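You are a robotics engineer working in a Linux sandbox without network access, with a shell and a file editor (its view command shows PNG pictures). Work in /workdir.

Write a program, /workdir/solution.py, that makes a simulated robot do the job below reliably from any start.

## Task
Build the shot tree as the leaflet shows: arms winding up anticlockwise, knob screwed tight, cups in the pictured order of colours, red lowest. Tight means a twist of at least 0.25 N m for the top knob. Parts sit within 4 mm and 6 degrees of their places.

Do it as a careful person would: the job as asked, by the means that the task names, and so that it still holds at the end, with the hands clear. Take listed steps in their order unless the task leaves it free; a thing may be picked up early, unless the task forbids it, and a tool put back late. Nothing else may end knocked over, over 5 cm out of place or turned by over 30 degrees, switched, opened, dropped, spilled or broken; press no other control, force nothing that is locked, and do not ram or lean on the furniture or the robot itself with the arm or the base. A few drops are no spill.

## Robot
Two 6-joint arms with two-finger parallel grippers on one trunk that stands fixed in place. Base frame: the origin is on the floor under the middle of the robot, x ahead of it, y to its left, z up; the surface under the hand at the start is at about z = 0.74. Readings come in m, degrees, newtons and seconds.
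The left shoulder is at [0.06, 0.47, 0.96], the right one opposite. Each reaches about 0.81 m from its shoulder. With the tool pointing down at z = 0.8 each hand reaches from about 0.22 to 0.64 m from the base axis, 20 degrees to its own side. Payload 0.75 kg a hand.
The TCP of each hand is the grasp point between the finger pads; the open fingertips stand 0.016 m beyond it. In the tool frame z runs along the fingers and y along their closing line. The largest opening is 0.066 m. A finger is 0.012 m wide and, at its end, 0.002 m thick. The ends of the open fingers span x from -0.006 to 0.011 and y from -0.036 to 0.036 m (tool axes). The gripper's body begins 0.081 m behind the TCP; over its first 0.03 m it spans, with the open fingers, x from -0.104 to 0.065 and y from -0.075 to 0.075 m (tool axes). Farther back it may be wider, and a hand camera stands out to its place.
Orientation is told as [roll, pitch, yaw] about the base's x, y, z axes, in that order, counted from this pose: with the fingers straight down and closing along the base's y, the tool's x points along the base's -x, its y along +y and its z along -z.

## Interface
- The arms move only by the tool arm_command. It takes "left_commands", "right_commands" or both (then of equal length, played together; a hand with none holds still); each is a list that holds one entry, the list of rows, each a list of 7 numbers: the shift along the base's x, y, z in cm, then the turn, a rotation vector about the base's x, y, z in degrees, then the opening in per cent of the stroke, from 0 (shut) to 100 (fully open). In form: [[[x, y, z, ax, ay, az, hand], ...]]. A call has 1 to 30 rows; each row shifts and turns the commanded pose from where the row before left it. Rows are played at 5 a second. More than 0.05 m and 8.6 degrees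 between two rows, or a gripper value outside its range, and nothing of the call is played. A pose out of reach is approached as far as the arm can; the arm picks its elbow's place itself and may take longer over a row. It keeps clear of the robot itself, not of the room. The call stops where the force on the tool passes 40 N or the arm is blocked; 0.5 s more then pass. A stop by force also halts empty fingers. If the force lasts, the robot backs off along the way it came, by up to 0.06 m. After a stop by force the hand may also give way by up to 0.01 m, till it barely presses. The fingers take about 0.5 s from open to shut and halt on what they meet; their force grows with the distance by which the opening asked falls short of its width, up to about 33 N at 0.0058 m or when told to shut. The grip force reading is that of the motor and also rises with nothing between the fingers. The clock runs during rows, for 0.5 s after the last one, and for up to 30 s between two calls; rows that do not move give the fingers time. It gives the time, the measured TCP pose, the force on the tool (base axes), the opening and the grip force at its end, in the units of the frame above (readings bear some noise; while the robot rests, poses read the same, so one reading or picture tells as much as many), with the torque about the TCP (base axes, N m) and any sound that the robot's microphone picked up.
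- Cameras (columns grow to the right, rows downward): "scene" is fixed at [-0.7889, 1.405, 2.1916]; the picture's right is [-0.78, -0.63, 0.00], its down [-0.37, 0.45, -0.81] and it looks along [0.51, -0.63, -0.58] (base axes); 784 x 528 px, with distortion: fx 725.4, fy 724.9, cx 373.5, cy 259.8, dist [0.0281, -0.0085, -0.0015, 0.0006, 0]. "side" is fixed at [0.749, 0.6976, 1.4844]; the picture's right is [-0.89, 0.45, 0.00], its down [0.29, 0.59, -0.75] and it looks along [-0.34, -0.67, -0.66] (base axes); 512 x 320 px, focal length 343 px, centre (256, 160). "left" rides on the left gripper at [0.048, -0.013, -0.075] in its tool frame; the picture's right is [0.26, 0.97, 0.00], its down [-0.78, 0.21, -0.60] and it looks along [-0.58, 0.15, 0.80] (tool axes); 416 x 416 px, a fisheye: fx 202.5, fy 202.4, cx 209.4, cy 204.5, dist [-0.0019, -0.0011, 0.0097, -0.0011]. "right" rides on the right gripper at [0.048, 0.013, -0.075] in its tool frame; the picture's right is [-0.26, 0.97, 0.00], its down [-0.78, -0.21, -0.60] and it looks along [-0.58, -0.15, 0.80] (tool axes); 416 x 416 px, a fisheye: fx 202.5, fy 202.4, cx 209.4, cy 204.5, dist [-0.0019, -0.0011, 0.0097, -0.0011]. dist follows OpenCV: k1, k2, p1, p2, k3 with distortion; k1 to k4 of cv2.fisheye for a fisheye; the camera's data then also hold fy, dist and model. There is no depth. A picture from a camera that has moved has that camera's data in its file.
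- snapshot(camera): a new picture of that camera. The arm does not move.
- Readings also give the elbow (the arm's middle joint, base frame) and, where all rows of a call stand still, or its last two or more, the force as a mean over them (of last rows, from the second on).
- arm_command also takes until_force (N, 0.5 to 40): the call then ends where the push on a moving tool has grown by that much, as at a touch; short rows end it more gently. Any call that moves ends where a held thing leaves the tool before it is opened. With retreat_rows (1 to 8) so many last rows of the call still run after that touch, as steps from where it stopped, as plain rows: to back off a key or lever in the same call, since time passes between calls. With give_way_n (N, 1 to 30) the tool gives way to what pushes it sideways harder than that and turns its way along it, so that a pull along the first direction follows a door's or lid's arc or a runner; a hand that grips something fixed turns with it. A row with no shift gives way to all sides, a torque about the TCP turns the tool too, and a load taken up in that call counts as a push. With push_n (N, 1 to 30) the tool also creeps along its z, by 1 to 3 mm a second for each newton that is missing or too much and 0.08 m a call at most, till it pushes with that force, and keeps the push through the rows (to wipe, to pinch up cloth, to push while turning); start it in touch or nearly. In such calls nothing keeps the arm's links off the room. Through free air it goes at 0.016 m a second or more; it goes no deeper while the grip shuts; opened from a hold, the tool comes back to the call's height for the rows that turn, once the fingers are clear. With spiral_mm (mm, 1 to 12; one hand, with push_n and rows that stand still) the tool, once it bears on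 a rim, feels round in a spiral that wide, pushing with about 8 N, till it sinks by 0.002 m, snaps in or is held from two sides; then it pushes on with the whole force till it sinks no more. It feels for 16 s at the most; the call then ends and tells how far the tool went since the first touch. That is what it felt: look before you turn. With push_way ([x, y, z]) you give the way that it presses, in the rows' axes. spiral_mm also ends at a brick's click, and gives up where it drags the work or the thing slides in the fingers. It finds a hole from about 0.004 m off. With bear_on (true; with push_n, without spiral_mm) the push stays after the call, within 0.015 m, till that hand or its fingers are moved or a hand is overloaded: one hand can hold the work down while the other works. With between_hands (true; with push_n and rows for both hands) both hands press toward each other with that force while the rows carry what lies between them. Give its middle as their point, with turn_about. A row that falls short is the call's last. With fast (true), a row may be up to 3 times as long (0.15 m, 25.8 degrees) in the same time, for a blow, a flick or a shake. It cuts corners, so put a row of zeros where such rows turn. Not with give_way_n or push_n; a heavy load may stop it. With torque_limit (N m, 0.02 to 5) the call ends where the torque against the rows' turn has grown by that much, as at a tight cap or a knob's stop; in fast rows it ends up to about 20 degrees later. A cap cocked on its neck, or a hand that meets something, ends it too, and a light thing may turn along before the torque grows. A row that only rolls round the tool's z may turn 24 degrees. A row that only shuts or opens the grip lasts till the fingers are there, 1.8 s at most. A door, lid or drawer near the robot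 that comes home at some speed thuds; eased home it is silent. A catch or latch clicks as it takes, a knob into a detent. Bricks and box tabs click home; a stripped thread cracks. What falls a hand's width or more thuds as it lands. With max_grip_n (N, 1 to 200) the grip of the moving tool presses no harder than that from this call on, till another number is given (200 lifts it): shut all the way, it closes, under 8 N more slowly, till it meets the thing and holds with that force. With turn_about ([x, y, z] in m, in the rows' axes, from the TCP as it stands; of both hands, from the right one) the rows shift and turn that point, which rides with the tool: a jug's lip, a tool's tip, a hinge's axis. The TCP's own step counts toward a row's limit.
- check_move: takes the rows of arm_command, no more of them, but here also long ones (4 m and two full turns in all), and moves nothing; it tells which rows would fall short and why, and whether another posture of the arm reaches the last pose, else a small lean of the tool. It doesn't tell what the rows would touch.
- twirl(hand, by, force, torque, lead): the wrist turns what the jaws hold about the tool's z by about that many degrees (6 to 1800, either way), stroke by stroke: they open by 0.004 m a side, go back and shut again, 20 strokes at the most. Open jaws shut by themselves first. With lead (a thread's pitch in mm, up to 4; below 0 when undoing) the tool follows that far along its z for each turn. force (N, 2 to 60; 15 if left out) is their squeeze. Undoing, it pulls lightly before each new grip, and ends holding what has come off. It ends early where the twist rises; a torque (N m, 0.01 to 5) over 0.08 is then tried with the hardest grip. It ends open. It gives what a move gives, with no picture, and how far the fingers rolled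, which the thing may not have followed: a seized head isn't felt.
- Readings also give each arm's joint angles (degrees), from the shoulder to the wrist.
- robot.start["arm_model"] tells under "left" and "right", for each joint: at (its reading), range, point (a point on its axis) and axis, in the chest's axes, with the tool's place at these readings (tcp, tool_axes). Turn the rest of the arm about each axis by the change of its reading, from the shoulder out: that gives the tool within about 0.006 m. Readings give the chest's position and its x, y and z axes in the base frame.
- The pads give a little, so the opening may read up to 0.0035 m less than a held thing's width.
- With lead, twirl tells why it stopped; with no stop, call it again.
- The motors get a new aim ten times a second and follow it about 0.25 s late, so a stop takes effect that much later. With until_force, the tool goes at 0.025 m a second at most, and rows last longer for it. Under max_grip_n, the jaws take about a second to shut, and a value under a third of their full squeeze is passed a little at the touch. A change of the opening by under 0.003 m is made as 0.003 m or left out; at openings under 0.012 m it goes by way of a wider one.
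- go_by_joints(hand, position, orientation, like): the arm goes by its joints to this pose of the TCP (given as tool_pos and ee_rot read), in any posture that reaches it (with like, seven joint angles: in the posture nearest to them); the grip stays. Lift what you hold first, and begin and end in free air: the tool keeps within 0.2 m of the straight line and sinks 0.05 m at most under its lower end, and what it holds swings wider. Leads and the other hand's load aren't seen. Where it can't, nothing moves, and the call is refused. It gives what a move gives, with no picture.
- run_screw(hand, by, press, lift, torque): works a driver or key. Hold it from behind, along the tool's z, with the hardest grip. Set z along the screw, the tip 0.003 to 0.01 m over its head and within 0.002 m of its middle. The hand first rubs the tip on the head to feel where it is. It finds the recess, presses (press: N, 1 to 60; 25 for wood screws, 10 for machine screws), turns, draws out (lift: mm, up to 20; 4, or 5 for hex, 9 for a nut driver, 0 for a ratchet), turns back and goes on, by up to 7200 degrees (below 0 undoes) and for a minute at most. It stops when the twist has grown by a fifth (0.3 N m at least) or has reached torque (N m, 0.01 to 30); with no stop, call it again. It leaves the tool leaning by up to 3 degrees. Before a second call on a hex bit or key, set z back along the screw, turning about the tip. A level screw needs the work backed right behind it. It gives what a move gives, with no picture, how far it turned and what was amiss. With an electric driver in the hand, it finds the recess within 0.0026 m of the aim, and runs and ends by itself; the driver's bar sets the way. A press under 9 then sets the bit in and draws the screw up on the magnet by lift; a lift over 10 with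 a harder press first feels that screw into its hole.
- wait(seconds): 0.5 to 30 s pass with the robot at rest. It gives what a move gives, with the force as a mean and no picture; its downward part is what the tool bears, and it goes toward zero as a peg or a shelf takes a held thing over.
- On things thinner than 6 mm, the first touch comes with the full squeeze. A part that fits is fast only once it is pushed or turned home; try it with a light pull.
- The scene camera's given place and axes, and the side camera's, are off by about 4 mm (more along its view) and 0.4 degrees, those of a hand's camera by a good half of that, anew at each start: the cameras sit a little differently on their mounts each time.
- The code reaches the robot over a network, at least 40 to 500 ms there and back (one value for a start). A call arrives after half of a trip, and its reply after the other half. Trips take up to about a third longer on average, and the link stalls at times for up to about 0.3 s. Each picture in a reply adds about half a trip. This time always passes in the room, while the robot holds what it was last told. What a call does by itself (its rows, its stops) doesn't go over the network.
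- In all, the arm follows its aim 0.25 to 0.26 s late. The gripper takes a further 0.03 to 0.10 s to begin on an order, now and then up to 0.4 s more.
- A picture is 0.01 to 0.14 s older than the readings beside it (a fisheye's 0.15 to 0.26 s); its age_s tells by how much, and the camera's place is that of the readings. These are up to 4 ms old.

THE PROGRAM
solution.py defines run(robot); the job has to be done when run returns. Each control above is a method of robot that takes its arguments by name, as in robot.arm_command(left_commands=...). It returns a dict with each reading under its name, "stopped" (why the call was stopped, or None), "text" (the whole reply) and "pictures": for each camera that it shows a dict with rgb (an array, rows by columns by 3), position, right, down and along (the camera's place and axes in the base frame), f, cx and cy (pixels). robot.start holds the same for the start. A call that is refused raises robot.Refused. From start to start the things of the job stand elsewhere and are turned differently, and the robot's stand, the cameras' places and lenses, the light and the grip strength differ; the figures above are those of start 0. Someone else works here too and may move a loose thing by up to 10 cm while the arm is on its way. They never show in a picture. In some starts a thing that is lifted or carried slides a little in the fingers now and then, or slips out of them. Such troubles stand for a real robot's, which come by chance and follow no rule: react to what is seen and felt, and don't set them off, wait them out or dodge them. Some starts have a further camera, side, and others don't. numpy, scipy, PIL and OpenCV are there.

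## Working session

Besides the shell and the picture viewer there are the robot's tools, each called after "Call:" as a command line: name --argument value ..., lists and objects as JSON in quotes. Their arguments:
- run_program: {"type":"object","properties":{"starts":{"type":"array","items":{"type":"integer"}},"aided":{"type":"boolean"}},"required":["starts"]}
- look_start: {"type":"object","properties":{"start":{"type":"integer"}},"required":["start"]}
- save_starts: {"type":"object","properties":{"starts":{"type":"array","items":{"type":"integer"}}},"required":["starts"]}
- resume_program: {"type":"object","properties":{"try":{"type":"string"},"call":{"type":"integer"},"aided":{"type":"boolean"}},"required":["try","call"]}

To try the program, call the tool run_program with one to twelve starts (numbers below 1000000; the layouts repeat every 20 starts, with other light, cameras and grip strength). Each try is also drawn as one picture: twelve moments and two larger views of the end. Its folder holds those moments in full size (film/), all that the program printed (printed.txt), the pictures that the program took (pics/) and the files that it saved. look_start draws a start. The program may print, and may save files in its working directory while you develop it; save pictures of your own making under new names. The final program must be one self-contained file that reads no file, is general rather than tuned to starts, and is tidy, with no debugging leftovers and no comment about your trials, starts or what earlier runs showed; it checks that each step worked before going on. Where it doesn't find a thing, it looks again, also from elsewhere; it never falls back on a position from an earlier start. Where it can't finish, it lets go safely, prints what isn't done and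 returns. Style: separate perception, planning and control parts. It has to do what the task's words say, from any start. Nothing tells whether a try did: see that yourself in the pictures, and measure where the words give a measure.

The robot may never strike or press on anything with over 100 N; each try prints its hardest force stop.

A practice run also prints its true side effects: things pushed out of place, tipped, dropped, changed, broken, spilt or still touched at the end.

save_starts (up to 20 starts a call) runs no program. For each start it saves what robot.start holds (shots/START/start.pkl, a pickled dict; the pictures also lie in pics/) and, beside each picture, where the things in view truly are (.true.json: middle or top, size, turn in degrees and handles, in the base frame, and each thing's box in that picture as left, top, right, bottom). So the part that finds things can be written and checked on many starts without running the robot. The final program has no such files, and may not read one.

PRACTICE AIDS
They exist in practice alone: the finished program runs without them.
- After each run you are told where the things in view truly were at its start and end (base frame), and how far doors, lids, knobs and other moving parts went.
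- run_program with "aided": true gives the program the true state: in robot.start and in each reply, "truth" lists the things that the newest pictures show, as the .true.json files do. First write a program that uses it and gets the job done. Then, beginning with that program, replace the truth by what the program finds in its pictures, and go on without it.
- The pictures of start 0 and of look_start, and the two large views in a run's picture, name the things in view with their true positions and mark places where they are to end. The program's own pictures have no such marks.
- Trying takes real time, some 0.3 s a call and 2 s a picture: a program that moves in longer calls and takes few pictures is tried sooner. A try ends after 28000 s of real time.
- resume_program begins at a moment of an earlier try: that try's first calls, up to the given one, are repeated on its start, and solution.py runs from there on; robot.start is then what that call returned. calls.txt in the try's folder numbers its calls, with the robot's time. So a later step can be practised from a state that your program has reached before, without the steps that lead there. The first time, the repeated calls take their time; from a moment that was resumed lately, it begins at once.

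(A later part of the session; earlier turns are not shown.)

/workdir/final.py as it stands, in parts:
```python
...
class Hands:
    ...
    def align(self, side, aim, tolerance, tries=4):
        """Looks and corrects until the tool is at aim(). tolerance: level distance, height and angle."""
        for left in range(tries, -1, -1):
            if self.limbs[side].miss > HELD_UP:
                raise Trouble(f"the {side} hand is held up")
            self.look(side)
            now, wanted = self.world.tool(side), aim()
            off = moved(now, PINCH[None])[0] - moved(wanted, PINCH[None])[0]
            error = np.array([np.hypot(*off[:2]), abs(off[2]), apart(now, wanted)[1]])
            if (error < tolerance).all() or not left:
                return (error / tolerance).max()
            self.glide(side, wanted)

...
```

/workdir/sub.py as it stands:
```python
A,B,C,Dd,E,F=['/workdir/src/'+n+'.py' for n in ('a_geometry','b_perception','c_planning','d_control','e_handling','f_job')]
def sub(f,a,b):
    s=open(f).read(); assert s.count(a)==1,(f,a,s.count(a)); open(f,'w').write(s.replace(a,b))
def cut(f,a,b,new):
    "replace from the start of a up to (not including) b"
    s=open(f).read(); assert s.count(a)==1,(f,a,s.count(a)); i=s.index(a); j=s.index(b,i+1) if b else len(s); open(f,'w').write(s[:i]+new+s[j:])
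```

```bash
cd /workdir; cat src/b_perception.py | sed -n 1,380p
```

```text
# ======================================================================================================
# Perception: pictures
# ======================================================================================================

# Middle and half width of each colour's hues, in degrees.
HUES = {"red": (359, 10), "orange": (19, 10), "gold": (44, 17), "yellow": (53, 10), "green": (118, 25),
        "teal": (178, 18), "blue": (226, 16), "purple": (268, 18), "pink": (332, 14)}
WORK_AREA = np.array([(0.2, -0.62), (0.86, 0.62)])


def camera_reading(picture):
    u, _, v = np.linalg.svd(np.array([picture["right"], picture["down"], picture["along"]], float).T)
    return pose(u @ v, np.array(picture["position"]) - TABLE_HEIGHT * UP)


def ramp(value, start, end):
    return np.clip((value - start) / (end - start), 0, 1)


def sample(image, pixels):
    """Values of an image at pixels[..., 2]; zero outside it."""
    flat = np.asarray(pixels, np.float32).reshape(len(pixels), -1, 2)
    values = cv2.remap(image, flat, None, cv2.INTER_LINEAR, borderValue=0)
    return values.reshape(pixels.shape[:-1] + image.shape[2:])


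def on_level(origin, directions, height):
    """Where rays meet a level plane; rays that miss it end far away."""
    return origin + directions * ((height - origin[2]) / np.minimum(directions[..., 2:], -0.01))


def in_work_area(points, margin=0.0):
    return ((points[..., :2] > WORK_AREA[0] - margin) & (points[..., :2] < WORK_AREA[1] + margin)).all(-1)


class View:
    """A picture of a hand's fisheye camera, with the joint readings and the opening that go with it."""

    def __init__(self, side, picture, mount, q, opening):
        self.side, self.q = side, q
        self.focal = np.array([picture["f"], picture["fy"]])
        self.middle = np.array([picture["cx"], picture["cy"]])
        self.bend = np.r_[picture["dist"][::-1], 1]
        self.read = self.camera = forward(side, q)[2] @ mount  # the map corrects the camera's pose
        self.size = picture["rgb"].shape[:2]
        self.clear = self.unhidden(invert(mount), opening)
        light = (picture["rgb"] / np.float32(255)) ** 2.2
        self.light = light / self.table_colour(light)
        self.tone = self.light ** (1 / 2.2)
        self.hsv = cv2.cvtColor(cv2.GaussianBlur(self.tone, (0, 0), 0.6), cv2.COLOR_RGB2HSV)
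        dx, dy = (cv2.Sobel(self.tone, cv2.CV_32F, *order, scale=1 / 8) for order in ((1, 0), (0, 1)))
        self.slopes = np.dstack([(dx * dx).mean(2), 2 * (dx * dy).mean(2), (dy * dy).mean(2)])
        self.likenesses = {}

    def distorted(self, angle):
        return angle * np.polyval(self.bend, angle ** 2)

    def project(self, points):
        """Pixels of points given in the camera's frame."""
        off_axis = np.hypot(points[..., 0], points[..., 1]) + 1e-12
        scale = self.distorted(np.arctan2(off_axis, points[..., 2])) / off_axis
        return self.middle + self.focal * points[..., :2] * scale[..., None]

    def rays(self, pixels):
        flat = (pixels - self.middle) / self.focal
        off_axis = np.linalg.norm(flat, axis=-1, keepdims=True) + 1e-12
        angles = np.linspace(0, 1.55, 200)
        angle = np.interp(off_axis, self.distorted(angles), angles)
        return np.concatenate([flat * np.sin(angle) / off_axis, np.cos(angle)], -1)

    def unhidden(self, from_tool, opening):
        """Mask of the pixels inside the lens's circle that the hand itself does not cover."""
        mask = np.zeros(self.size, np.uint8)
        cv2.circle(mask, tuple(int(c) for c in self.middle), int(1.13 * self.focal[0]), 1, -1)
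        rail = self.project(moved(from_tool, RAIL_EDGE))
        cv2.fillPoly(mask, [np.vstack([rail, rail[[-1, 0]] + (0, self.size[0])]).round().astype(np.int32)], 0)
        for piece, sign in itertools.product(FINGER_OUTLINE, (1, -1)):
            piece = (piece + (0, opening / 2, 0)) * (1, sign, 1)
            self.paint(mask, moved(from_tool, np.linspace(piece[:, None], piece[None], 7).reshape(-1, 3)), 0)
        return cv2.erode(mask, np.ones((7, 7), np.uint8), borderValue=0).astype(np.float32)

    def paint(self, mask, points, value):
        cv2.fillConvexPoly(mask, cv2.convexHull(self.project(points).round().astype(np.int32)), value)

    def table_colour(self, light):
        rows, columns = np.nonzero(self.clear[::4, ::4])
        spots = on_level(self.read[:3, 3], self.rays(4.0 * np.c_[columns, rows]) @ self.read[:3, :3].T, 0)
        colours = light[::4, ::4][rows, columns]
        on_table = in_work_area(spots, -0.08)
        colours = colours[on_table] if on_table.sum() > 200 else colours
        low, high = np.percentile(colours.min(1), (50, 90))
        return np.median(colours[(colours.min(1) >= low) & (colours.min(1) <= high)], 0) + np.float32(1e-3)

    def likeness(self, colour):
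        """For each pixel, from 0 to 1, how much it looks like a part of that colour."""
        if colour not in self.likenesses:
            hue, saturation, value = np.moveaxis(self.hsv, 2, 0)
            if colour == "dark":
                like = ramp(value, 0.62, 0.42) * ramp(saturation * value, 0.2, 0.12)
            else:
                middle, width = HUES[colour]
                like = ramp(np.abs(wrap(hue - middle, 360)), width + 3, width - 3)
                like = like * ramp(saturation, 0.15, 0.35) * ramp(value, 0.08, 0.16)
                if colour == "gold":
                    like = np.maximum(like, ramp(value, 1.15, 1.25))
            self.likenesses[colour] = like.astype(np.float32)
        return self.likenesses[colour]


# ======================================================================================================
# Perception: fitting a part's edges to a picture
# ======================================================================================================

# points and normals in the part's frame; outer tells the outline from creases.
Edges = namedtuple("Edges", "points normals outer")
# information and evidence: normal equations of the twist; quality: share of the outline that was found.
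Fit = namedtuple("Fit", "twist information evidence quality surprise")


def along_edges(starts, ends, eye, step):
    """Points a given angle apart on a chain of straight edges, with normals square to the line of sight."""
    lengths = np.linalg.norm(unit(starts - eye) - unit(ends - eye), axis=1) + 1e-9
    reached = np.r_[0, np.cumsum(lengths)]
    places = np.arange(step / 2, reached[-1], step)
    k = np.searchsorted(reached, places) - 1
    near, far = np.linalg.norm(starts[k] - eye, axis=1), np.linalg.norm(ends[k] - eye, axis=1)
    share = (places - reached[k]) / lengths[k]
    points = starts[k] + (ends - starts)[k] * (share * near / (share * near + (1 - share) * far))[:, None]
    return points, unit(np.cross((ends - starts)[k], points - eye))


def edges_of(shape, eye, step):
    """The edges of a part that show from an eye in its frame."""
    def rim(piece):
        rays = unit(piece - eye)
        axis = unit(rays.mean(0))
        right = unit(np.cross(axis, (0.3, 0.5, 0.8)))
        flat = rays @ np.c_[right, np.cross(axis, right)] / np.maximum(rays @ axis, 1e-3)[:, None]
        corners = piece[cv2.convexHull((1000 * flat).astype(np.float32), returnPoints=False)[:, 0]]
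        return corners, np.roll(corners, -1, 0)

    def depth(points, loop):
        return -(unit(points - eye) @ unit(np.cross(loop[1] - loop[0], loop[0] - eye)).T).max(1)

    found = []
    loops = [(layer, rim(piece)) for layer, pieces in enumerate(shape.layers) for piece in pieces]
    for layer, loop in loops:
        points, normals = along_edges(*loop, eye, step)
        keep = np.ones(len(points), bool)
        for other_layer, other in loops:
            if other is not loop and other_layer >= layer:
                keep &= depth(points, other) < -step / 2
        found.append((points[keep], normals[keep], np.ones(keep.sum(), bool)))
    mouths = [rim(mouth) for mouth in shape.hole]
    for loop, other in zip(mouths, mouths[::-1]):
        points, normals = along_edges(*loop, eye, step)
        keep = depth(points, other) > step / 2
        found.append((points[keep], -normals[keep], np.ones(keep.sum(), bool)))
    facing = (unit(eye - shape.creases[:, :1]) * shape.creases[:, 2:]).sum(2).min(1) > 0.09
    if facing.any() and np.linalg.norm(shape.creases[:, 0] - eye, axis=1).min() < 0.2:
        points, normals = along_edges(shape.creases[facing, 0], shape.creases[facing, 1], eye, step)
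        found.append((points, normals, np.zeros(len(points), bool)))
    return Edges(*map(np.concatenate, zip(*found)))


def project_edges(view, T, edges):
    """Pixels and normals of edges for a pose T in the camera's frame, and the pixels' change with its twist."""
    points = moved(T, edges.points)
    pixels = view.project(points)
    by_shift = np.stack([view.project(points + 1e-5 * axis) - pixels for axis in T[:3, :3].T], 2) / 1e-5
    normals = unit((by_shift @ edges.normals[:, :, None])[..., 0])
    return pixels, normals, np.concatenate([by_shift, np.cross(edges.points[:, None], by_shift)], 2)


def search_pose(view, T, edges, likeness, doubt):
    """The twist, within a covariance, that lays the edges best on the picture, by ever closer sampling."""
    some = slice(None, None, len(edges.points) // 120 + 1)
    edges = Edges(*(field[some] for field in edges))
    pixels, normals, change = project_edges(view, T, edges)
    across = (normals[:, :, None] * change).sum(1)
    products = np.c_[normals[:, 0] ** 2, normals.prod(1), normals[:, 1] ** 2]
    random = np.random.default_rng(0)
    stiffness = np.linalg.inv(doubt)
    middle, scatter = np.zeros(6), doubt
    for _ in range(6):
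        blur = np.sqrt(((across @ scatter) * across).sum(1).mean())
        if blur < 0.7:
            break
        twists = middle + random.standard_normal((300, 6)) @ np.linalg.cholesky(scatter).T
        twists[0] = middle
        tried = pixels + np.moveaxis(change @ twists.T, 2, 0)
        reach = np.clip(0.6 * blur, 1.5, 5) * normals
        step = sample(likeness, tried - reach) - sample(likeness, tried + reach)
        slope = np.sqrt(np.maximum((sample(view.slopes, tried) * products).sum(2), 0))
        score = (step * edges.outer + np.minimum(slope / 0.07, 1)).mean(1)
        score -= 0.008 * ((twists @ stiffness) * twists).sum(1)
        best = twists[np.argsort(-score)[:20]]
        middle, scatter = best[:10].mean(0), np.cov(best.T) + 0.03 * scatter
    return middle


def find_edges(view, pixels, normals, outer, likeness, reach):
    """Offsets along the normals to the likeliest edge in the picture, and how plain each one is (0 to 1)."""
    offsets = np.arange(-reach - 1.5, reach + 1.6, 0.5)
    lines = pixels[:, None] + normals[:, None] * offsets[:, None]
    aside = 0.8 * (normals[:, ::-1] * (1, -1))[:, None]
    light = (sample(view.light, lines + aside) + sample(view.light, lines - aside)) / 2
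    slope = np.linalg.norm(light[:, 1:-3] + light[:, :-4] - light[:, 3:-1] - light[:, 4:], axis=2)
    before, peak, after = slope[:, :-2], slope[:, 1:-1], slope[:, 2:]
    tone, like = light ** (1 / 2.2), sample(likeness, lines)
    plain = ramp(np.linalg.norm(tone[:, :-6] - tone[:, 6:], axis=2), 0.04, 0.25) * (peak >= before) * (peak > after)
    expected = 1 + 0.6 * outer[:, None] * (like[:, :-6] - like[:, 6:])
    k = np.argmax(plain * expected * np.exp(-0.5 * (offsets[3:-3] / reach) ** 2), 1)
    before, peak, after, plain = (a[np.arange(len(k)), k] for a in (before, peak, after, plain))
    return offsets[3:-3][k] + 0.25 * (before - after) / np.minimum(before - 2 * peak + after, -1e-6), plain


def fit_pose(view, T, edges, likeness, doubt):
    """Fits the twist of a part whose pose T in the camera's frame is known up to a covariance."""
    twist = np.r_[search_pose(view, T, edges, likeness, doubt), 0]  # the last entry widens the outline
    stiffness = np.diag(np.r_[np.zeros(6), 1 / 0.3 ** 2])
    stiffness[:6, :6] = np.linalg.inv(doubt)
    for reach in (3.0, 2.0, 1.5):
        pixels, normals, change = project_edges(view, T @ from_twist(twist[:6]), edges)
        offsets, plain = find_edges(view, pixels, normals, edges.outer, likeness, reach)
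        A = np.c_[(normals[:, :, None] * change).sum(1), edges.outer]
        target = offsets + A[:, :6] @ twist[:6]
        for _ in range(4):
            miss = target - A @ twist
            weighted = A.T * plain / (1 + (3 * miss / reach) ** 2) ** 2 / 0.45 ** 2
            twist = np.linalg.solve(weighted @ A + stiffness, weighted @ target)
    H, b = weighted @ A, weighted @ target
    widening = H[:6, 6] / (H[6, 6] + stiffness[6, 6])
    quality = np.mean(((np.abs(miss) < 1) & (plain > 0.3))[edges.outer])
    return Fit(twist[:6], H[:6, :6] - np.outer(widening, H[6, :6]), b[:6] - widening * b[6], quality,
               twist @ stiffness @ twist)


# ======================================================================================================
# Perception: the map
# ======================================================================================================

# What sets a robot arm's true pose apart from its readings: joint offsets, joint flex per lever, the twist of
# its stand, a slack that changes with the posture and the twist of its camera.
OFFSETS, FLEX, STAND, SLACK, MOUNT = range(5)
CALIBRATION_DOUBT = [np.eye(6) * (3 * DEG) ** 2, np.diag((np.array([0.01, 2, 2, 7, 7, 0.01]) * DEG) ** 2),
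                     spread(6, 0.1), spread(1.0, 0.25), spread(2.5, 0.25)]
MOST_BODIES = 18


class Body:
    """A part on the map. Its pose is kept in the frame of its holder: None, a side's hand or the tree."""

    def __init__(self, shape, colour, number):
        self.shape, self.colour = shape, colour
        self.slot = slice(60 + 6 * number, 66 + 6 * number)
        self.name = f"{colour} {shape.name}" if shape is CUP else shape.name
        self.holder, self.local = None, np.eye(4)
        self.lost = self.seen = self.missed = False
        self.hanging = 0.0  # how far above its seat an arm on the post may still be

    def astray(self):
        """Whether the part is lost, or what it stands on."""
        return self.lost or isinstance(self.holder, Body) and self.holder.astray()

    def centre(self):
        """The middle of the part, in its holder's frame."""
        return moved(self.local, self.shape.centre[None])[0]

    def awry(self):
        """Whether a loose part does not stand flat on the table."""
        return self.holder is None and (tilt_of(self.local) > 3 * DEG or self.local[2, 3] > 0.004)


class Drums:
    """The cylinders that fill some parts, for tests of what they hide and of what touches them."""

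    def __init__(self, placed):
        rows = [np.r_[moved(T, np.array([[x, 0, (bottom + top) / 2]]))[0], T[:3, 2], (top - bottom) / 2, radius, bore]
                for shape, T in placed for x, bottom, top, radius, bore in shape.drums]
        rows = np.reshape(rows, (-1, 9))
        self.middle, self.axis = rows[:, :3], rows[:, 3:6]
        self.half, self.radius, self.bore = rows[:, 6:].T

    def split(self, points):
        offset = points[..., None, :] - self.middle
        along = (offset * self.axis).sum(-1)
        return along, offset - along[..., None] * self.axis

    def hide(self, points, eye, margin):
        (start, off_start), (end, off_end) = self.split(points), self.split(eye)
        rise, run = end - start + 1e-9, off_end - off_start
        first, last = np.sort(np.clip([(-self.half - start) / rise, (self.half - start) / rise], 0, 1), 0)
        nearest = np.clip(-(off_start * run).sum(-1) / ((run * run).sum(-1) + 1e-12), first, last)
        entering, passing, leaving = (np.linalg.norm(off_start + t[..., None] * run, axis=-1)
                                      for t in (first, nearest, last))
        through_bore = np.maximum(entering, leaving) < self.bore - margin
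        return ((last > first) & (passing < self.radius + margin) & ~through_bore).any(1)

    def distance(self, points, limit=0.08):
        """From each point to the nearest drum, up to a limit; below zero inside one."""
        flat = points.reshape(-1, 3)
        result = np.full(len(flat), limit)
        bounds = np.hypot(self.half, self.radius) + limit
        squared = (flat ** 2).sum(1)[:, None] + (self.middle ** 2).sum(1) - flat @ (2 * self.middle.T)
        point, drum = np.nonzero(squared < bounds ** 2)
        along = ((flat[point] - self.middle[drum]) * self.axis[drum]).sum(1)
        out = np.sqrt(np.maximum(squared[point, drum] - along ** 2, 0)) - self.radius[drum]
        above = np.abs(along) - self.half[drum]
        gap = np.hypot(np.maximum(out, 0), np.maximum(above, 0)) + np.minimum(np.maximum(out, above), 0)
        np.minimum.at(result, point, gap)
        return result.reshape(points.shape[:-1])


class Map:
    """A Kalman filter over the calibration of both robot arms and the poses of all parts."""

    def __init__(self, mounts):
        self.mounts = mounts
        self.calibration = {side: np.zeros((5, 6)) for side in SIDES}
        self.posture = {side: np.zeros(6) for side in SIDES}
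        self.bodies = []
        self.doubt = np.zeros((60 + 6 * MOST_BODIES,) * 2)
        for side, (term, doubt) in itertools.product(SIDES, enumerate(CALIBRATION_DOUBT)):
            self.doubt[self.slot(side, term), self.slot(side, term)] = doubt

    @staticmethod
    def slot(side, term):
        first = 15 * (SIDES[side] + 1) + 6 * term
        return slice(first, first + 6)

    def true_joints(self, side, q):
        terms = self.calibration[side]
        return q + terms[OFFSETS] + terms[FLEX] * gravity_levers(side, q)

    def tool(self, side, q=None):
        """True pose of the tool at joint readings q, by default at the present ones."""
        terms = self.calibration[side]
        nominal = forward(side, self.true_joints(side, self.posture[side] if q is None else q))[2]
        return from_twist(terms[STAND]) @ nominal @ from_twist(terms[SLACK])

    def camera(self, side, q=None):
        return self.tool(side, q) @ self.mounts[side] @ from_twist(self.calibration[side][MOUNT])

    def readings(self, side, T):
        """Joint readings at which the tool truly has the poses T."""
        terms = self.calibration[side]
        q = inverse(side, invert(from_twist(terms[STAND])) @ T @ invert(from_twist(terms[SLACK]))) - terms[OFFSETS]
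        return q - terms[FLEX] * gravity_levers(side, q)

    def pose(self, body):
        if body.holder is None:
            return body.local
        return (self.tool(body.holder) if body.holder in SIDES else self.pose(body.holder)) @ body.local

    def placed(self, without=()):
        """Shapes and poses of the parts; an arm that may hang anywhere on the post comes several times."""
        return [(body.shape, raised(self.pose(body), height)) for body in self.bodies if body not in without
                for height in np.linspace(0, body.hanging, int(np.ceil(body.hanging / 0.016)) + 1)]

    def drums(self, without=()):
        return Drums(self.placed(without))

    def loose(self):
        """The parts that lie on the table."""
        return [body for body in self.bodies if body.holder is None and body.shape is not TREE]

    def add(self, shape, colour):
        self.bodies.append(Body(shape, colour, len(self.bodies)))
        return self.bodies[-1]

    def put(self, body, local, doubt, holder=None):
        """Starts a part's estimate afresh."""
        body.holder, body.local, body.lost = holder, local, False
        self.doubt[body.slot] = self.doubt[:, body.slot] = 0
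        self.loosen(body, doubt)

    def loosen(self, body, doubt):
```

```bash
cd /workdir; time python3 z7.py 90
```

```text
arm 0.7 0.715 fail 0% without the post 0%
arm 0.715 0.725 fail 0% without the post 0%
arm 0.725 0.735 fail 0% without the post 0%
arm 0.735 0.745 fail 3% without the post 3%
cup 0.7 0.715 fail 0% without the post 0%
cup 0.715 0.725 fail 0% without the post 0%
cup 0.725 0.735 fail 0% without the post 0%
cup 0.735 0.745 fail 3% without the post 0%
knob 0.7 0.715 fail 0% without the post 0%
knob 0.715 0.725 fail 0% without the post 0%
knob 0.725 0.735 fail 3% without the post 3%
knob 0.735 0.745 fail 30% without the post 30%
real	0m21.610s
user	0m20.908s
sys	0m0.235s
```

```bash
cd /workdir; cat src/b_perception.py | sed -n 380,720p
```

```text
    def loosen(self, body, doubt):
        self.doubt[body.slot, body.slot] += doubt

    def move(self, side, q):
        """The arm has come to new joint readings: what is known of its slack fades with the way gone."""
        way = np.abs(q - self.posture[side]).max()
        kept, slot = np.exp(-way / (70 * DEG)) * (0.98 if way > 0.05 * DEG else 1), self.slot(side, SLACK)
        self.posture[side] = q
        self.calibration[side][SLACK] *= kept
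        self.doubt[slot] *= kept
        self.doubt[:, slot] *= kept
        self.doubt[slot, slot] += (1 - kept ** 2) * CALIBRATION_DOUBT[SLACK]

    def tool_change(self, side):
        """How the tool's pose, as a twist in the base frame, depends on the filter's state."""
        J, q = np.zeros((6, len(self.doubt))), self.posture[side]
        tools = forward(side, self.true_joints(side, q) + 1e-6 * np.eye(7, 6))[2]
        D = tools[:6] @ invert(tools[6])
        by_joint = np.c_[D[:, :3, 3], D[:, 2, 1], D[:, 0, 2], D[:, 1, 0]].T / 1e-6
        J[:, self.slot(side, OFFSETS)], J[:, self.slot(side, FLEX)] = by_joint, by_joint * gravity_levers(side, q)
        J[:, self.slot(side, STAND)], J[:, self.slot(side, SLACK)] = np.eye(6), adjoint(tools[6])
        return J

    def body_change(self, body):
        if body.holder is None:
            J = np.zeros((6, len(self.doubt)))
        else:
            J = self.tool_change(body.holder) if body.holder in SIDES else self.body_change(body.holder)
        J[:, body.slot] += adjoint(self.pose(body))
        return J

    def correct(self, J, fit, noise):
        """Takes in a fit of the twist J @ state, which is itself off by a covariance noise."""
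        spill = self.doubt @ J.T
        gain = spill @ np.linalg.inv(np.eye(6) + fit.information @ (J @ spill + noise))
        step = gain @ fit.evidence
        self.doubt -= gain @ fit.information @ spill.T
        self.doubt = (self.doubt + self.doubt.T) / 2
        for side in SIDES:
            self.calibration[side] += step[self.slot(side, 0).start:][:30].reshape(5, 6)
        for body in self.bodies:
            body.local = body.local @ from_twist(step[body.slot])

    def visible_edges(self, view, body):
        """The edges of a part that a view should show, and their share of its outline."""
        camera, T = view.camera, self.pose(body)
        eye = (invert(T) @ camera)[:3, 3]
        distance = np.linalg.norm(eye - body.shape.centre)
        edges = edges_of(body.shape, eye, 3 / view.focal[0])
        points = moved(T, edges.points)
        shown = sample(view.clear, view.project(moved(invert(camera), points))) > 0.99
        shown[shown] = ~self.drums([body]).hide(points[shown], camera[:3, 3], 0.005 * distance)
        return Edges(*(field[shown] for field in edges)), shown[edges.outer].mean()

    def measure(self, view, body, edges, extra=0.0):
        """Fits a part whose pose is in doubt by an extra covariance; gives the arguments for correct."""
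        camera, T = view.camera, self.pose(body)
        J = self.body_change(body) - self.tool_change(view.side)
        J[:, self.slot(view.side, MOUNT)] -= adjoint(camera)
        J = adjoint(invert(T)) @ J
        noise = spread(0.1 + 0.7 * np.linalg.norm(T[:3, 3] - camera[:3, 3]), 0.05 if body.shape is TREE else 0.2)
        doubt = J @ self.doubt @ J.T + noise + extra
        if body.shape is not ARM and edges.outer.all():
            noise[5, 5] = 1.0  # a round outline tells nothing of the turn
        return J, fit_pose(view, invert(camera) @ T, edges, view.likeness(body.colour), doubt), noise

    def observe(self, view):
        """Corrects the map by a view. Gives the parts that are plainly not where the map has them."""
        self.move(view.side, view.q)
        view.camera = self.camera(view.side)
        eye = view.camera[:3, 3]
        missing = []
        for body in sorted(self.bodies, key=lambda b: self.observing_order(b, eye)):
            body.seen = body.missed = False
            if body.astray() or body.hanging or np.linalg.norm(self.pose(body)[:3, 3] - eye) > 0.65:
                continue
            edges, share = self.visible_edges(view, body)
            if edges.outer.sum() < 12 or share < 0.15:
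                continue
            J, fit, noise = self.measure(view, body, edges)
            if (fit.quality < 0.6 or fit.surprise > 30) and share > 0.4:
                extra = self.shove(body)
                retry = self.measure(view, body, edges, extra)[1]
                if retry.quality > 0.6 and (retry.quality > fit.quality + 0.15 or fit.surprise > 30):
                    self.loosen(body, extra)
                    fit = retry
            trace("fit", view, body, edges, share, fit)
            body.seen = fit.quality > 0.45 and fit.surprise < 40
            body.missed = not body.seen
            if body.seen:
                self.correct(J, fit, noise)
                view.camera = self.camera(view.side)
            elif share > 0.5 and self.filled(view, body) < 0.5:
                missing.append(body)
        return missing

    def observing_order(self, body, eye):
        """Parts whose places are sure come first, as they pin down the camera for the others."""
        unsure = np.sqrt(np.trace(self.doubt[body.slot, body.slot][:3, :3]))
        return 50 * unsure + abs(np.linalg.norm(self.pose(body)[:3, 3] - eye) - 0.25)

    def shove(self, body):
        """Covariance of how a part may have been pushed or may have slid unnoticed."""
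        if body.holder in SIDES:
            return spread(4, 6)
        if body.holder is not None:
            return spread(0, (0, 0, 3)) if body.shape is ARM else spread(2, (3, 3, 0))
        return spread((6, 6, 0.1), (0.1, 0.1, 5)) if tilt_of(body.local) < 0.1 else spread(5, 5)

    def filled(self, view, body):
        """How far the picture has a part's colour where the map has the part."""
        camera, points = view.camera, moved(self.pose(body), balls_of(body.shape)[:, :3])
        pixels = view.project(moved(invert(camera), points))
        shown = (sample(view.clear, pixels) > 0.99) & ~self.drums([body]).hide(points, camera[:3, 3], 0.002)
        return sample(view.likeness(body.colour), pixels)[shown].mean() if shown.any() else 1.0


# ======================================================================================================
# Perception: finding the parts
# ======================================================================================================

GRID_STEP = 0.003
GRID = np.stack(np.meshgrid(*(np.arange(*span, GRID_STEP) for span in WORK_AREA.T), indexing="ij"), 2)
PLAIN_COLOURS = ["red", "green", "teal", "blue", "purple", "pink"]
ON_TABLE = spread((4, 4, 0.1), (0.1, 0.1, 4))
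ASKEW_IN_DISH = IN_DISH @ pose(rot(2, np.arange(8) * FACET)) @ pose(rot(1, 42 * DEG), (-0.008, 0, 0.011))


def cup_blob(view, colour):
    """Pixel and rough place of the patch that looks most like the cup of that colour, or None."""
    _, labels, stats, middles = cv2.connectedComponentsWithStats((view.likeness(colour) > 0.5).astype(np.uint8))
    eye = view.read[:3, 3]
    places = on_level(eye, view.rays(middles) @ view.read[:3, :3].T, CUP.centre[2])
    areas = stats[:, 4] * (np.linalg.norm(places - eye, axis=1) / view.focal[0]) ** 2
    shown = np.bincount(labels.ravel(), view.clear.ravel()) / stats[:, 4]
    good = (areas > 0.001) & (areas < 0.006) & (shown > 0.9) & in_work_area(places, 0.08)
    good &= stats[:, 4] > 0.5 * stats[:, 2] * stats[:, 3]
    k = np.argmax(good * stats[:, 4])
    return (middles[k], places[k]) if good.any() else None


def calibrate_roughly(world, views):
    """Finds the joint offsets that make all views agree on where the plainly coloured cups stand."""
    blobs = [(n, c, *blob) for n, view in enumerate(views) for c, colour in enumerate(PLAIN_COLOURS)
             if (blob := cup_blob(view, colour))]
    guess = np.array([np.median([place[:2] for _, k, _, place in blobs if k == c] or [(0.5, 0)], 0)
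                      for c in range(len(PLAIN_COLOURS))])

    def misses(x, tolerance):
        for side, offsets in zip(SIDES, x[:12].reshape(2, 6)):
            world.calibration[side][OFFSETS] = 3 * DEG * offsets
        to_camera = [invert(world.camera(view.side, view.q)) for view in views]
        cups = np.c_[guess + 0.1 * x[12:].reshape(-1, 2), np.full(len(guess), CUP.centre[2])]
        off = np.array([views[n].project(moved(to_camera[n], cups[[c]]))[0] - pixel for n, c, pixel, _ in blobs])
        return np.r_[x, (off / 3 / np.sqrt(1 + (off ** 2).sum(1, keepdims=True) / tolerance ** 2)).ravel()]

    if len(blobs) < 12:
        raise Trouble("too few cups in sight")
    x = np.zeros(12 + guess.size)
    for tolerance in (60, 20, 8):
        result = least_squares(misses, x, args=(tolerance,), xtol=1e-3, ftol=1e-3)
        x = result.x
    trace("rough", len(blobs), np.percentile(np.abs(3 * misses(x, 1000)[len(x):]), (50, 90, 100)))
    misses(x, 8)
    for view in views:
        view.camera = world.camera(view.side, view.q)
    slots = np.r_[tuple(world.slot(side, OFFSETS) for side in SIDES)]
    world.doubt[np.ix_(slots, slots)] = 2 * (3 * DEG) ** 2 * np.linalg.inv(result.jac.T @ result.jac)[:12, :12]


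def overhead(world, views, colour, height):
    """A map of how much a level shows a colour in the views, leaving out what known parts cover."""
    points = np.dstack([GRID, np.full(GRID.shape[:2], height)])
    total, weight = np.zeros((2,) + GRID.shape[:2], np.float32)
    for view in views:
        camera = view.camera
        free = view.clear.copy()
        for body in world.bodies:
            if not body.astray():
                for piece in itertools.chain(*body.shape.layers):
                    view.paint(free, moved(invert(camera) @ world.pose(body), piece), 0)
        pixels = view.project(moved(invert(camera), points))
        steep = ramp(unit(camera[:3, 3] - points)[..., 2], 0.3, 0.8)
        seen = steep * sample(cv2.erode(free, np.ones((3, 3), np.uint8)), pixels)
        total += seen * sample(view.likeness(colour), pixels)
        weight += seen
    return total / (weight + 0.03 * len(views))


def stencil(shape, T):
    """A filter that answers to the part's outline from above in a pose T."""
    half = int((np.abs(moved(T, np.vstack(shape.layers[0]))[:, :2]).max() + 0.016) / GRID_STEP)
    inside = np.zeros((2 * half + 1,) * 2, np.uint8)
    for piece, value in [(piece, 1) for piece in shape.layers[0]] + [(mouth, 0) for mouth in shape.hole]:
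        cells = 16 * (moved(T, piece)[:, 1::-1] / GRID_STEP + half)
        cv2.fillConvexPoly(inside, cv2.convexHull(cells.astype(np.int32)), value, shift=4)
    gap = cv2.distanceTransform(1 - inside, cv2.DIST_L2, 3)
    around = (gap > 1.5) & (gap < 5)
    return (inside / inside.sum() - around / around.sum()).astype(np.float32)


def likely_poses(world, views, body, rest, count=1, near=None):
    """The best few (score, pose) for a part that lies on the table as it does in the pose rest."""
    shape = body.shape
    centre = moved(rest, shape.centre[None])[0]
    evidence = overhead(world, views, body.colour, centre[2])
    is_round = shape is not ARM and abs(rest[2, 2]) > 0.99
    turned = pose(rot(2, np.arange(1 if is_round else 60) * 6 * DEG)) @ flat_pose(*-centre[:2]) @ rest
    scores = np.array([cv2.filter2D(evidence, -1, stencil(shape, T), borderType=cv2.BORDER_REPLICATE) for T in turned])
    best, which = scores.max(0), scores.argmax(0)
    if near is not None:
        best -= 0.3 * ramp(np.linalg.norm(GRID - near[:2], axis=2), 0.12, 0.4)
    found = []
    for _ in range(count):
        cell = np.unravel_index(best.argmax(), best.shape)
        found.append((best[cell], flat_pose(*GRID[cell]) @ turned[which[cell]]))
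        best[np.linalg.norm(GRID - GRID[cell], axis=2) < 0.045] = -1
    return found


def post_yaw(views, tree):
    """The tree's turn, up to a facet, at which the post's creases lie on the sharpest edges; None if unclear."""
    yaws = yaw_of(tree.local) + np.arange(-22.5, 22.5, 1.0) * DEG
    scores = np.zeros(len(yaws))
    for view in views:
        for k, yaw in enumerate(yaws):
            T = invert(view.camera) @ flat_pose(*tree.local[:2, 3], yaw)
            edges = edges_of(TREE, invert(T)[:3, 3], 1 / view.focal[0])
            if not edges.outer.all():
                pixels, normals, _ = project_edges(view, T, edges)
                products = np.c_[normals[:, 0] ** 2, normals.prod(1), normals[:, 1] ** 2]
                slope = np.sqrt(np.maximum((sample(view.slopes, pixels) * products).sum(1), 0))
                weight = sample(view.clear, pixels) * (edges.points[:, 2] > 0.14)
                scores[k] += (weight * np.minimum(slope, 0.05)).sum() / (weight.sum() + 100)
    trace("yaw", scores)
    return yaws[scores.argmax()] if scores.max() - np.median(scores) > 0.007 * np.sqrt(len(views)) else None


def find_parts(world, views):
    """Puts the tree, the cups, the arms and the knob on the map; those it does not find count as lost."""
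    for shape, colour, count in ([(TREE, "dark", 1)] + [(CUP, colour, 1) for colour in PLAIN_COLOURS]
                                 + [(ARM, "gold", 8), (CUP, "orange", 1), (CUP, "yellow", 1), (KNOB, "dark", 1)]):
        bodies = [world.add(shape, colour) for _ in range(count)]
        for body in bodies:
            body.lost = True
        for body, (score, T) in zip(bodies, likely_poses(world, views, bodies[0], np.eye(4), count)):
            trace("found", body.name, score, T)
            if score > 0.25:
                world.put(body, T, ON_TABLE)


def find_tree(world, views):
    """Looks for the tree after it was moved; its arms tell how it is turned. Tells whether it is found."""
    tree = world.bodies[0]
    score, T = likely_poses(world, views, tree, np.eye(4), 1, tree.local[:3, 3])[0]
    turns = np.arange(-180, 180, 2) * DEG
    poses = T @ pose(rot(2, yaw_of(tree.local) + turns))
    match = -0.1 * np.abs(turns)
    for (_, arm), view in itertools.product(world.placed([b for b in world.bodies if b.holder is not tree]), views):
        points = moved(invert(view.camera) @ poses @ invert(tree.local) @ arm, balls_of(ARM)[:, :3])
        match += sample(view.likeness("gold"), view.project(points)).mean(1)
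    trace("tree again", score, T[:2, 3] * 1000, turns[match.argmax()] / DEG, match.max(), np.median(match))
    if score > 0.2:
        world.put(tree, poses[match.argmax()], ON_TABLE)
    return not tree.lost


def resting_poses(shape):
    """The ways in which a part can lie on the table, upright first."""
    turns = {"arm": [rot(1, 184 * DEG), rot(0, 90 * DEG) @ rot(2, 3 * DEG), rot(0, -90 * DEG) @ rot(2, -3 * DEG)],
             "cup": [rot(1, 84.4 * DEG), rot(1, np.pi)], "knob": [rot(1, 110 * DEG), rot(1, np.pi)]}
    return [resting(shape, R) for R in [np.eye(3)] + turns[shape.name]]


def refit(world, views, body, T, doubt, holder=None):
    """Tries a pose for a part on some views. Gives the mean quality of the fits and the fitted pose."""
    qualities, body.holder, body.local = [], holder, T
    for view in views:
        edges, share = world.visible_edges(view, body)
        if share > 0.25 and edges.outer.sum() >= 12:
            fit = fit_pose(view, invert(view.camera) @ world.pose(body), edges, view.likeness(body.colour), doubt)
            qualities.append(fit.quality * (fit.surprise < 40))
            body.local = body.local @ from_twist(fit.twist)
            doubt = np.linalg.inv(np.linalg.inv(doubt) + fit.information) + spread(1, 1)
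    return np.mean(qualities or 0), body.local


def find_in_hand(world, view, body):
    """Looks for a held part that has swung round between the fingertips."""
    local = body.local
    fits = [refit(world, [view], body, T @ local, spread(4, 7), view.side) for T in swung(np.arange(-96, 97, 12) * DEG)]
    quality, T = max(fits, key=lambda fit: fit[0])
    trace("in hand", [round(float(fit[0]), 2) for fit in fits])
    body.local, body.seen = local, quality > 0.6
    if body.seen:
        world.put(body, T, spread(2, 2), view.side)


def reversed_arm(T):
    """The pose of an arm with its ring and its dish the other way round."""
    middle = moved(T, np.array([[ARM_LENGTH / 2 + 0.002, 0, 0]]))[0]
    return flat_pose(*middle[:2], np.pi) @ flat_pose(*-middle[:2]) @ T


def guesses(world, views, body):
    """Poses worth trying for a part that is not where it was, each with a covariance and a holder."""
    found = [(body.local, world.shove(body) + spread(1, 1), body.holder)]
    if body.shape is CUP and body.holder is not None:
        found += [(T, spread(3, 7), body.holder) for T in ASKEW_IN_DISH]
    for rest in resting_poses(body.shape):
        for score, T in likely_poses(world, views, body, rest, 2, world.pose(body)[:3, 3]):
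            for T in [] if score < 0.15 else [T, reversed_arm(T)] if body.shape is ARM else [T]:
                level = adjoint(pose(T[:3, :3].T, body.shape.centre))
                found.append((T, level @ spread((7, 7, 1), (1.5, 1.5, 9)) @ level.T, None))
                found.append((raised(T, 0.011), level @ spread(7, 8) @ level.T, None))  # on top of something
    return found


def find_again(world, views, body):
    """Looks for a lost part in some views, in any way that it can lie. Gives the quality of the fit if it is found."""
    holder, local, tries = body.holder, body.local, []
    for T, doubt, on in guesses(world, views, body):
        quality, T = refit(world, views, body, T, doubt, on)
        if quality > 0.4:
            quality, T = refit(world, views[::-1], body, T, doubt / 6, on)
            filled = np.mean([world.filled(view, body) for view in views])
            tries.append((quality + 0.3 * filled - 0.04 * body.awry() + 0.1 * (on is not None), quality, T, on))
    score, quality, T, on = max(tries, key=lambda t: t[0], default=(0, 0, None, None))
    trace("again", body, sorted(tries, key=lambda t: -t[0])[:3])
    body.holder, body.local = holder, local
    if score < 0.85:
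        return 0.0
    world.put(body, T, spread(3, 4), on)
    if on is None and not body.awry():
        world.put(body, flat_pose(*T[:2, 3], yaw_of(T)), ON_TABLE)
    return quality
```

```bash
cd /workdir; cat > ed8.py <<'EOF'
from sub import *
sub(E,'''            if (error < tolerance).all() or not left:
                return (error / tolerance).max()
''','''            worst = (error / tolerance).max()
            if worst < (1 if left > 1 else 1.4) or not left:  # a last correction may well overshoot
                return worst
''')
EOF
PYTHONPATH=. python3 ed8.py && cp -r src old/src_039 && python3 build.py && cp final.py solution.py && python3 -c "import solution" && grep -n "trace(" solution.py; grep -n "open(\|pickle\|import os\|import sys" solution.py; grep -n "#" solution.py | grep -v "# ====" | wc -l
```

```text
once only: []
undefined side top
undefined sign top
undefined x top
undefined y top
undefined z top
undefined piece top
undefined c top
undefined a top
undefined b top
undefined azimuth top
undefined roll top
undefined tilt top
undefined on_top top
lines 2253 long: []
794:        unsure = np.sqrt(np.trace(self.doubt[body.slot, body.slot][:3, :3]))
67
```

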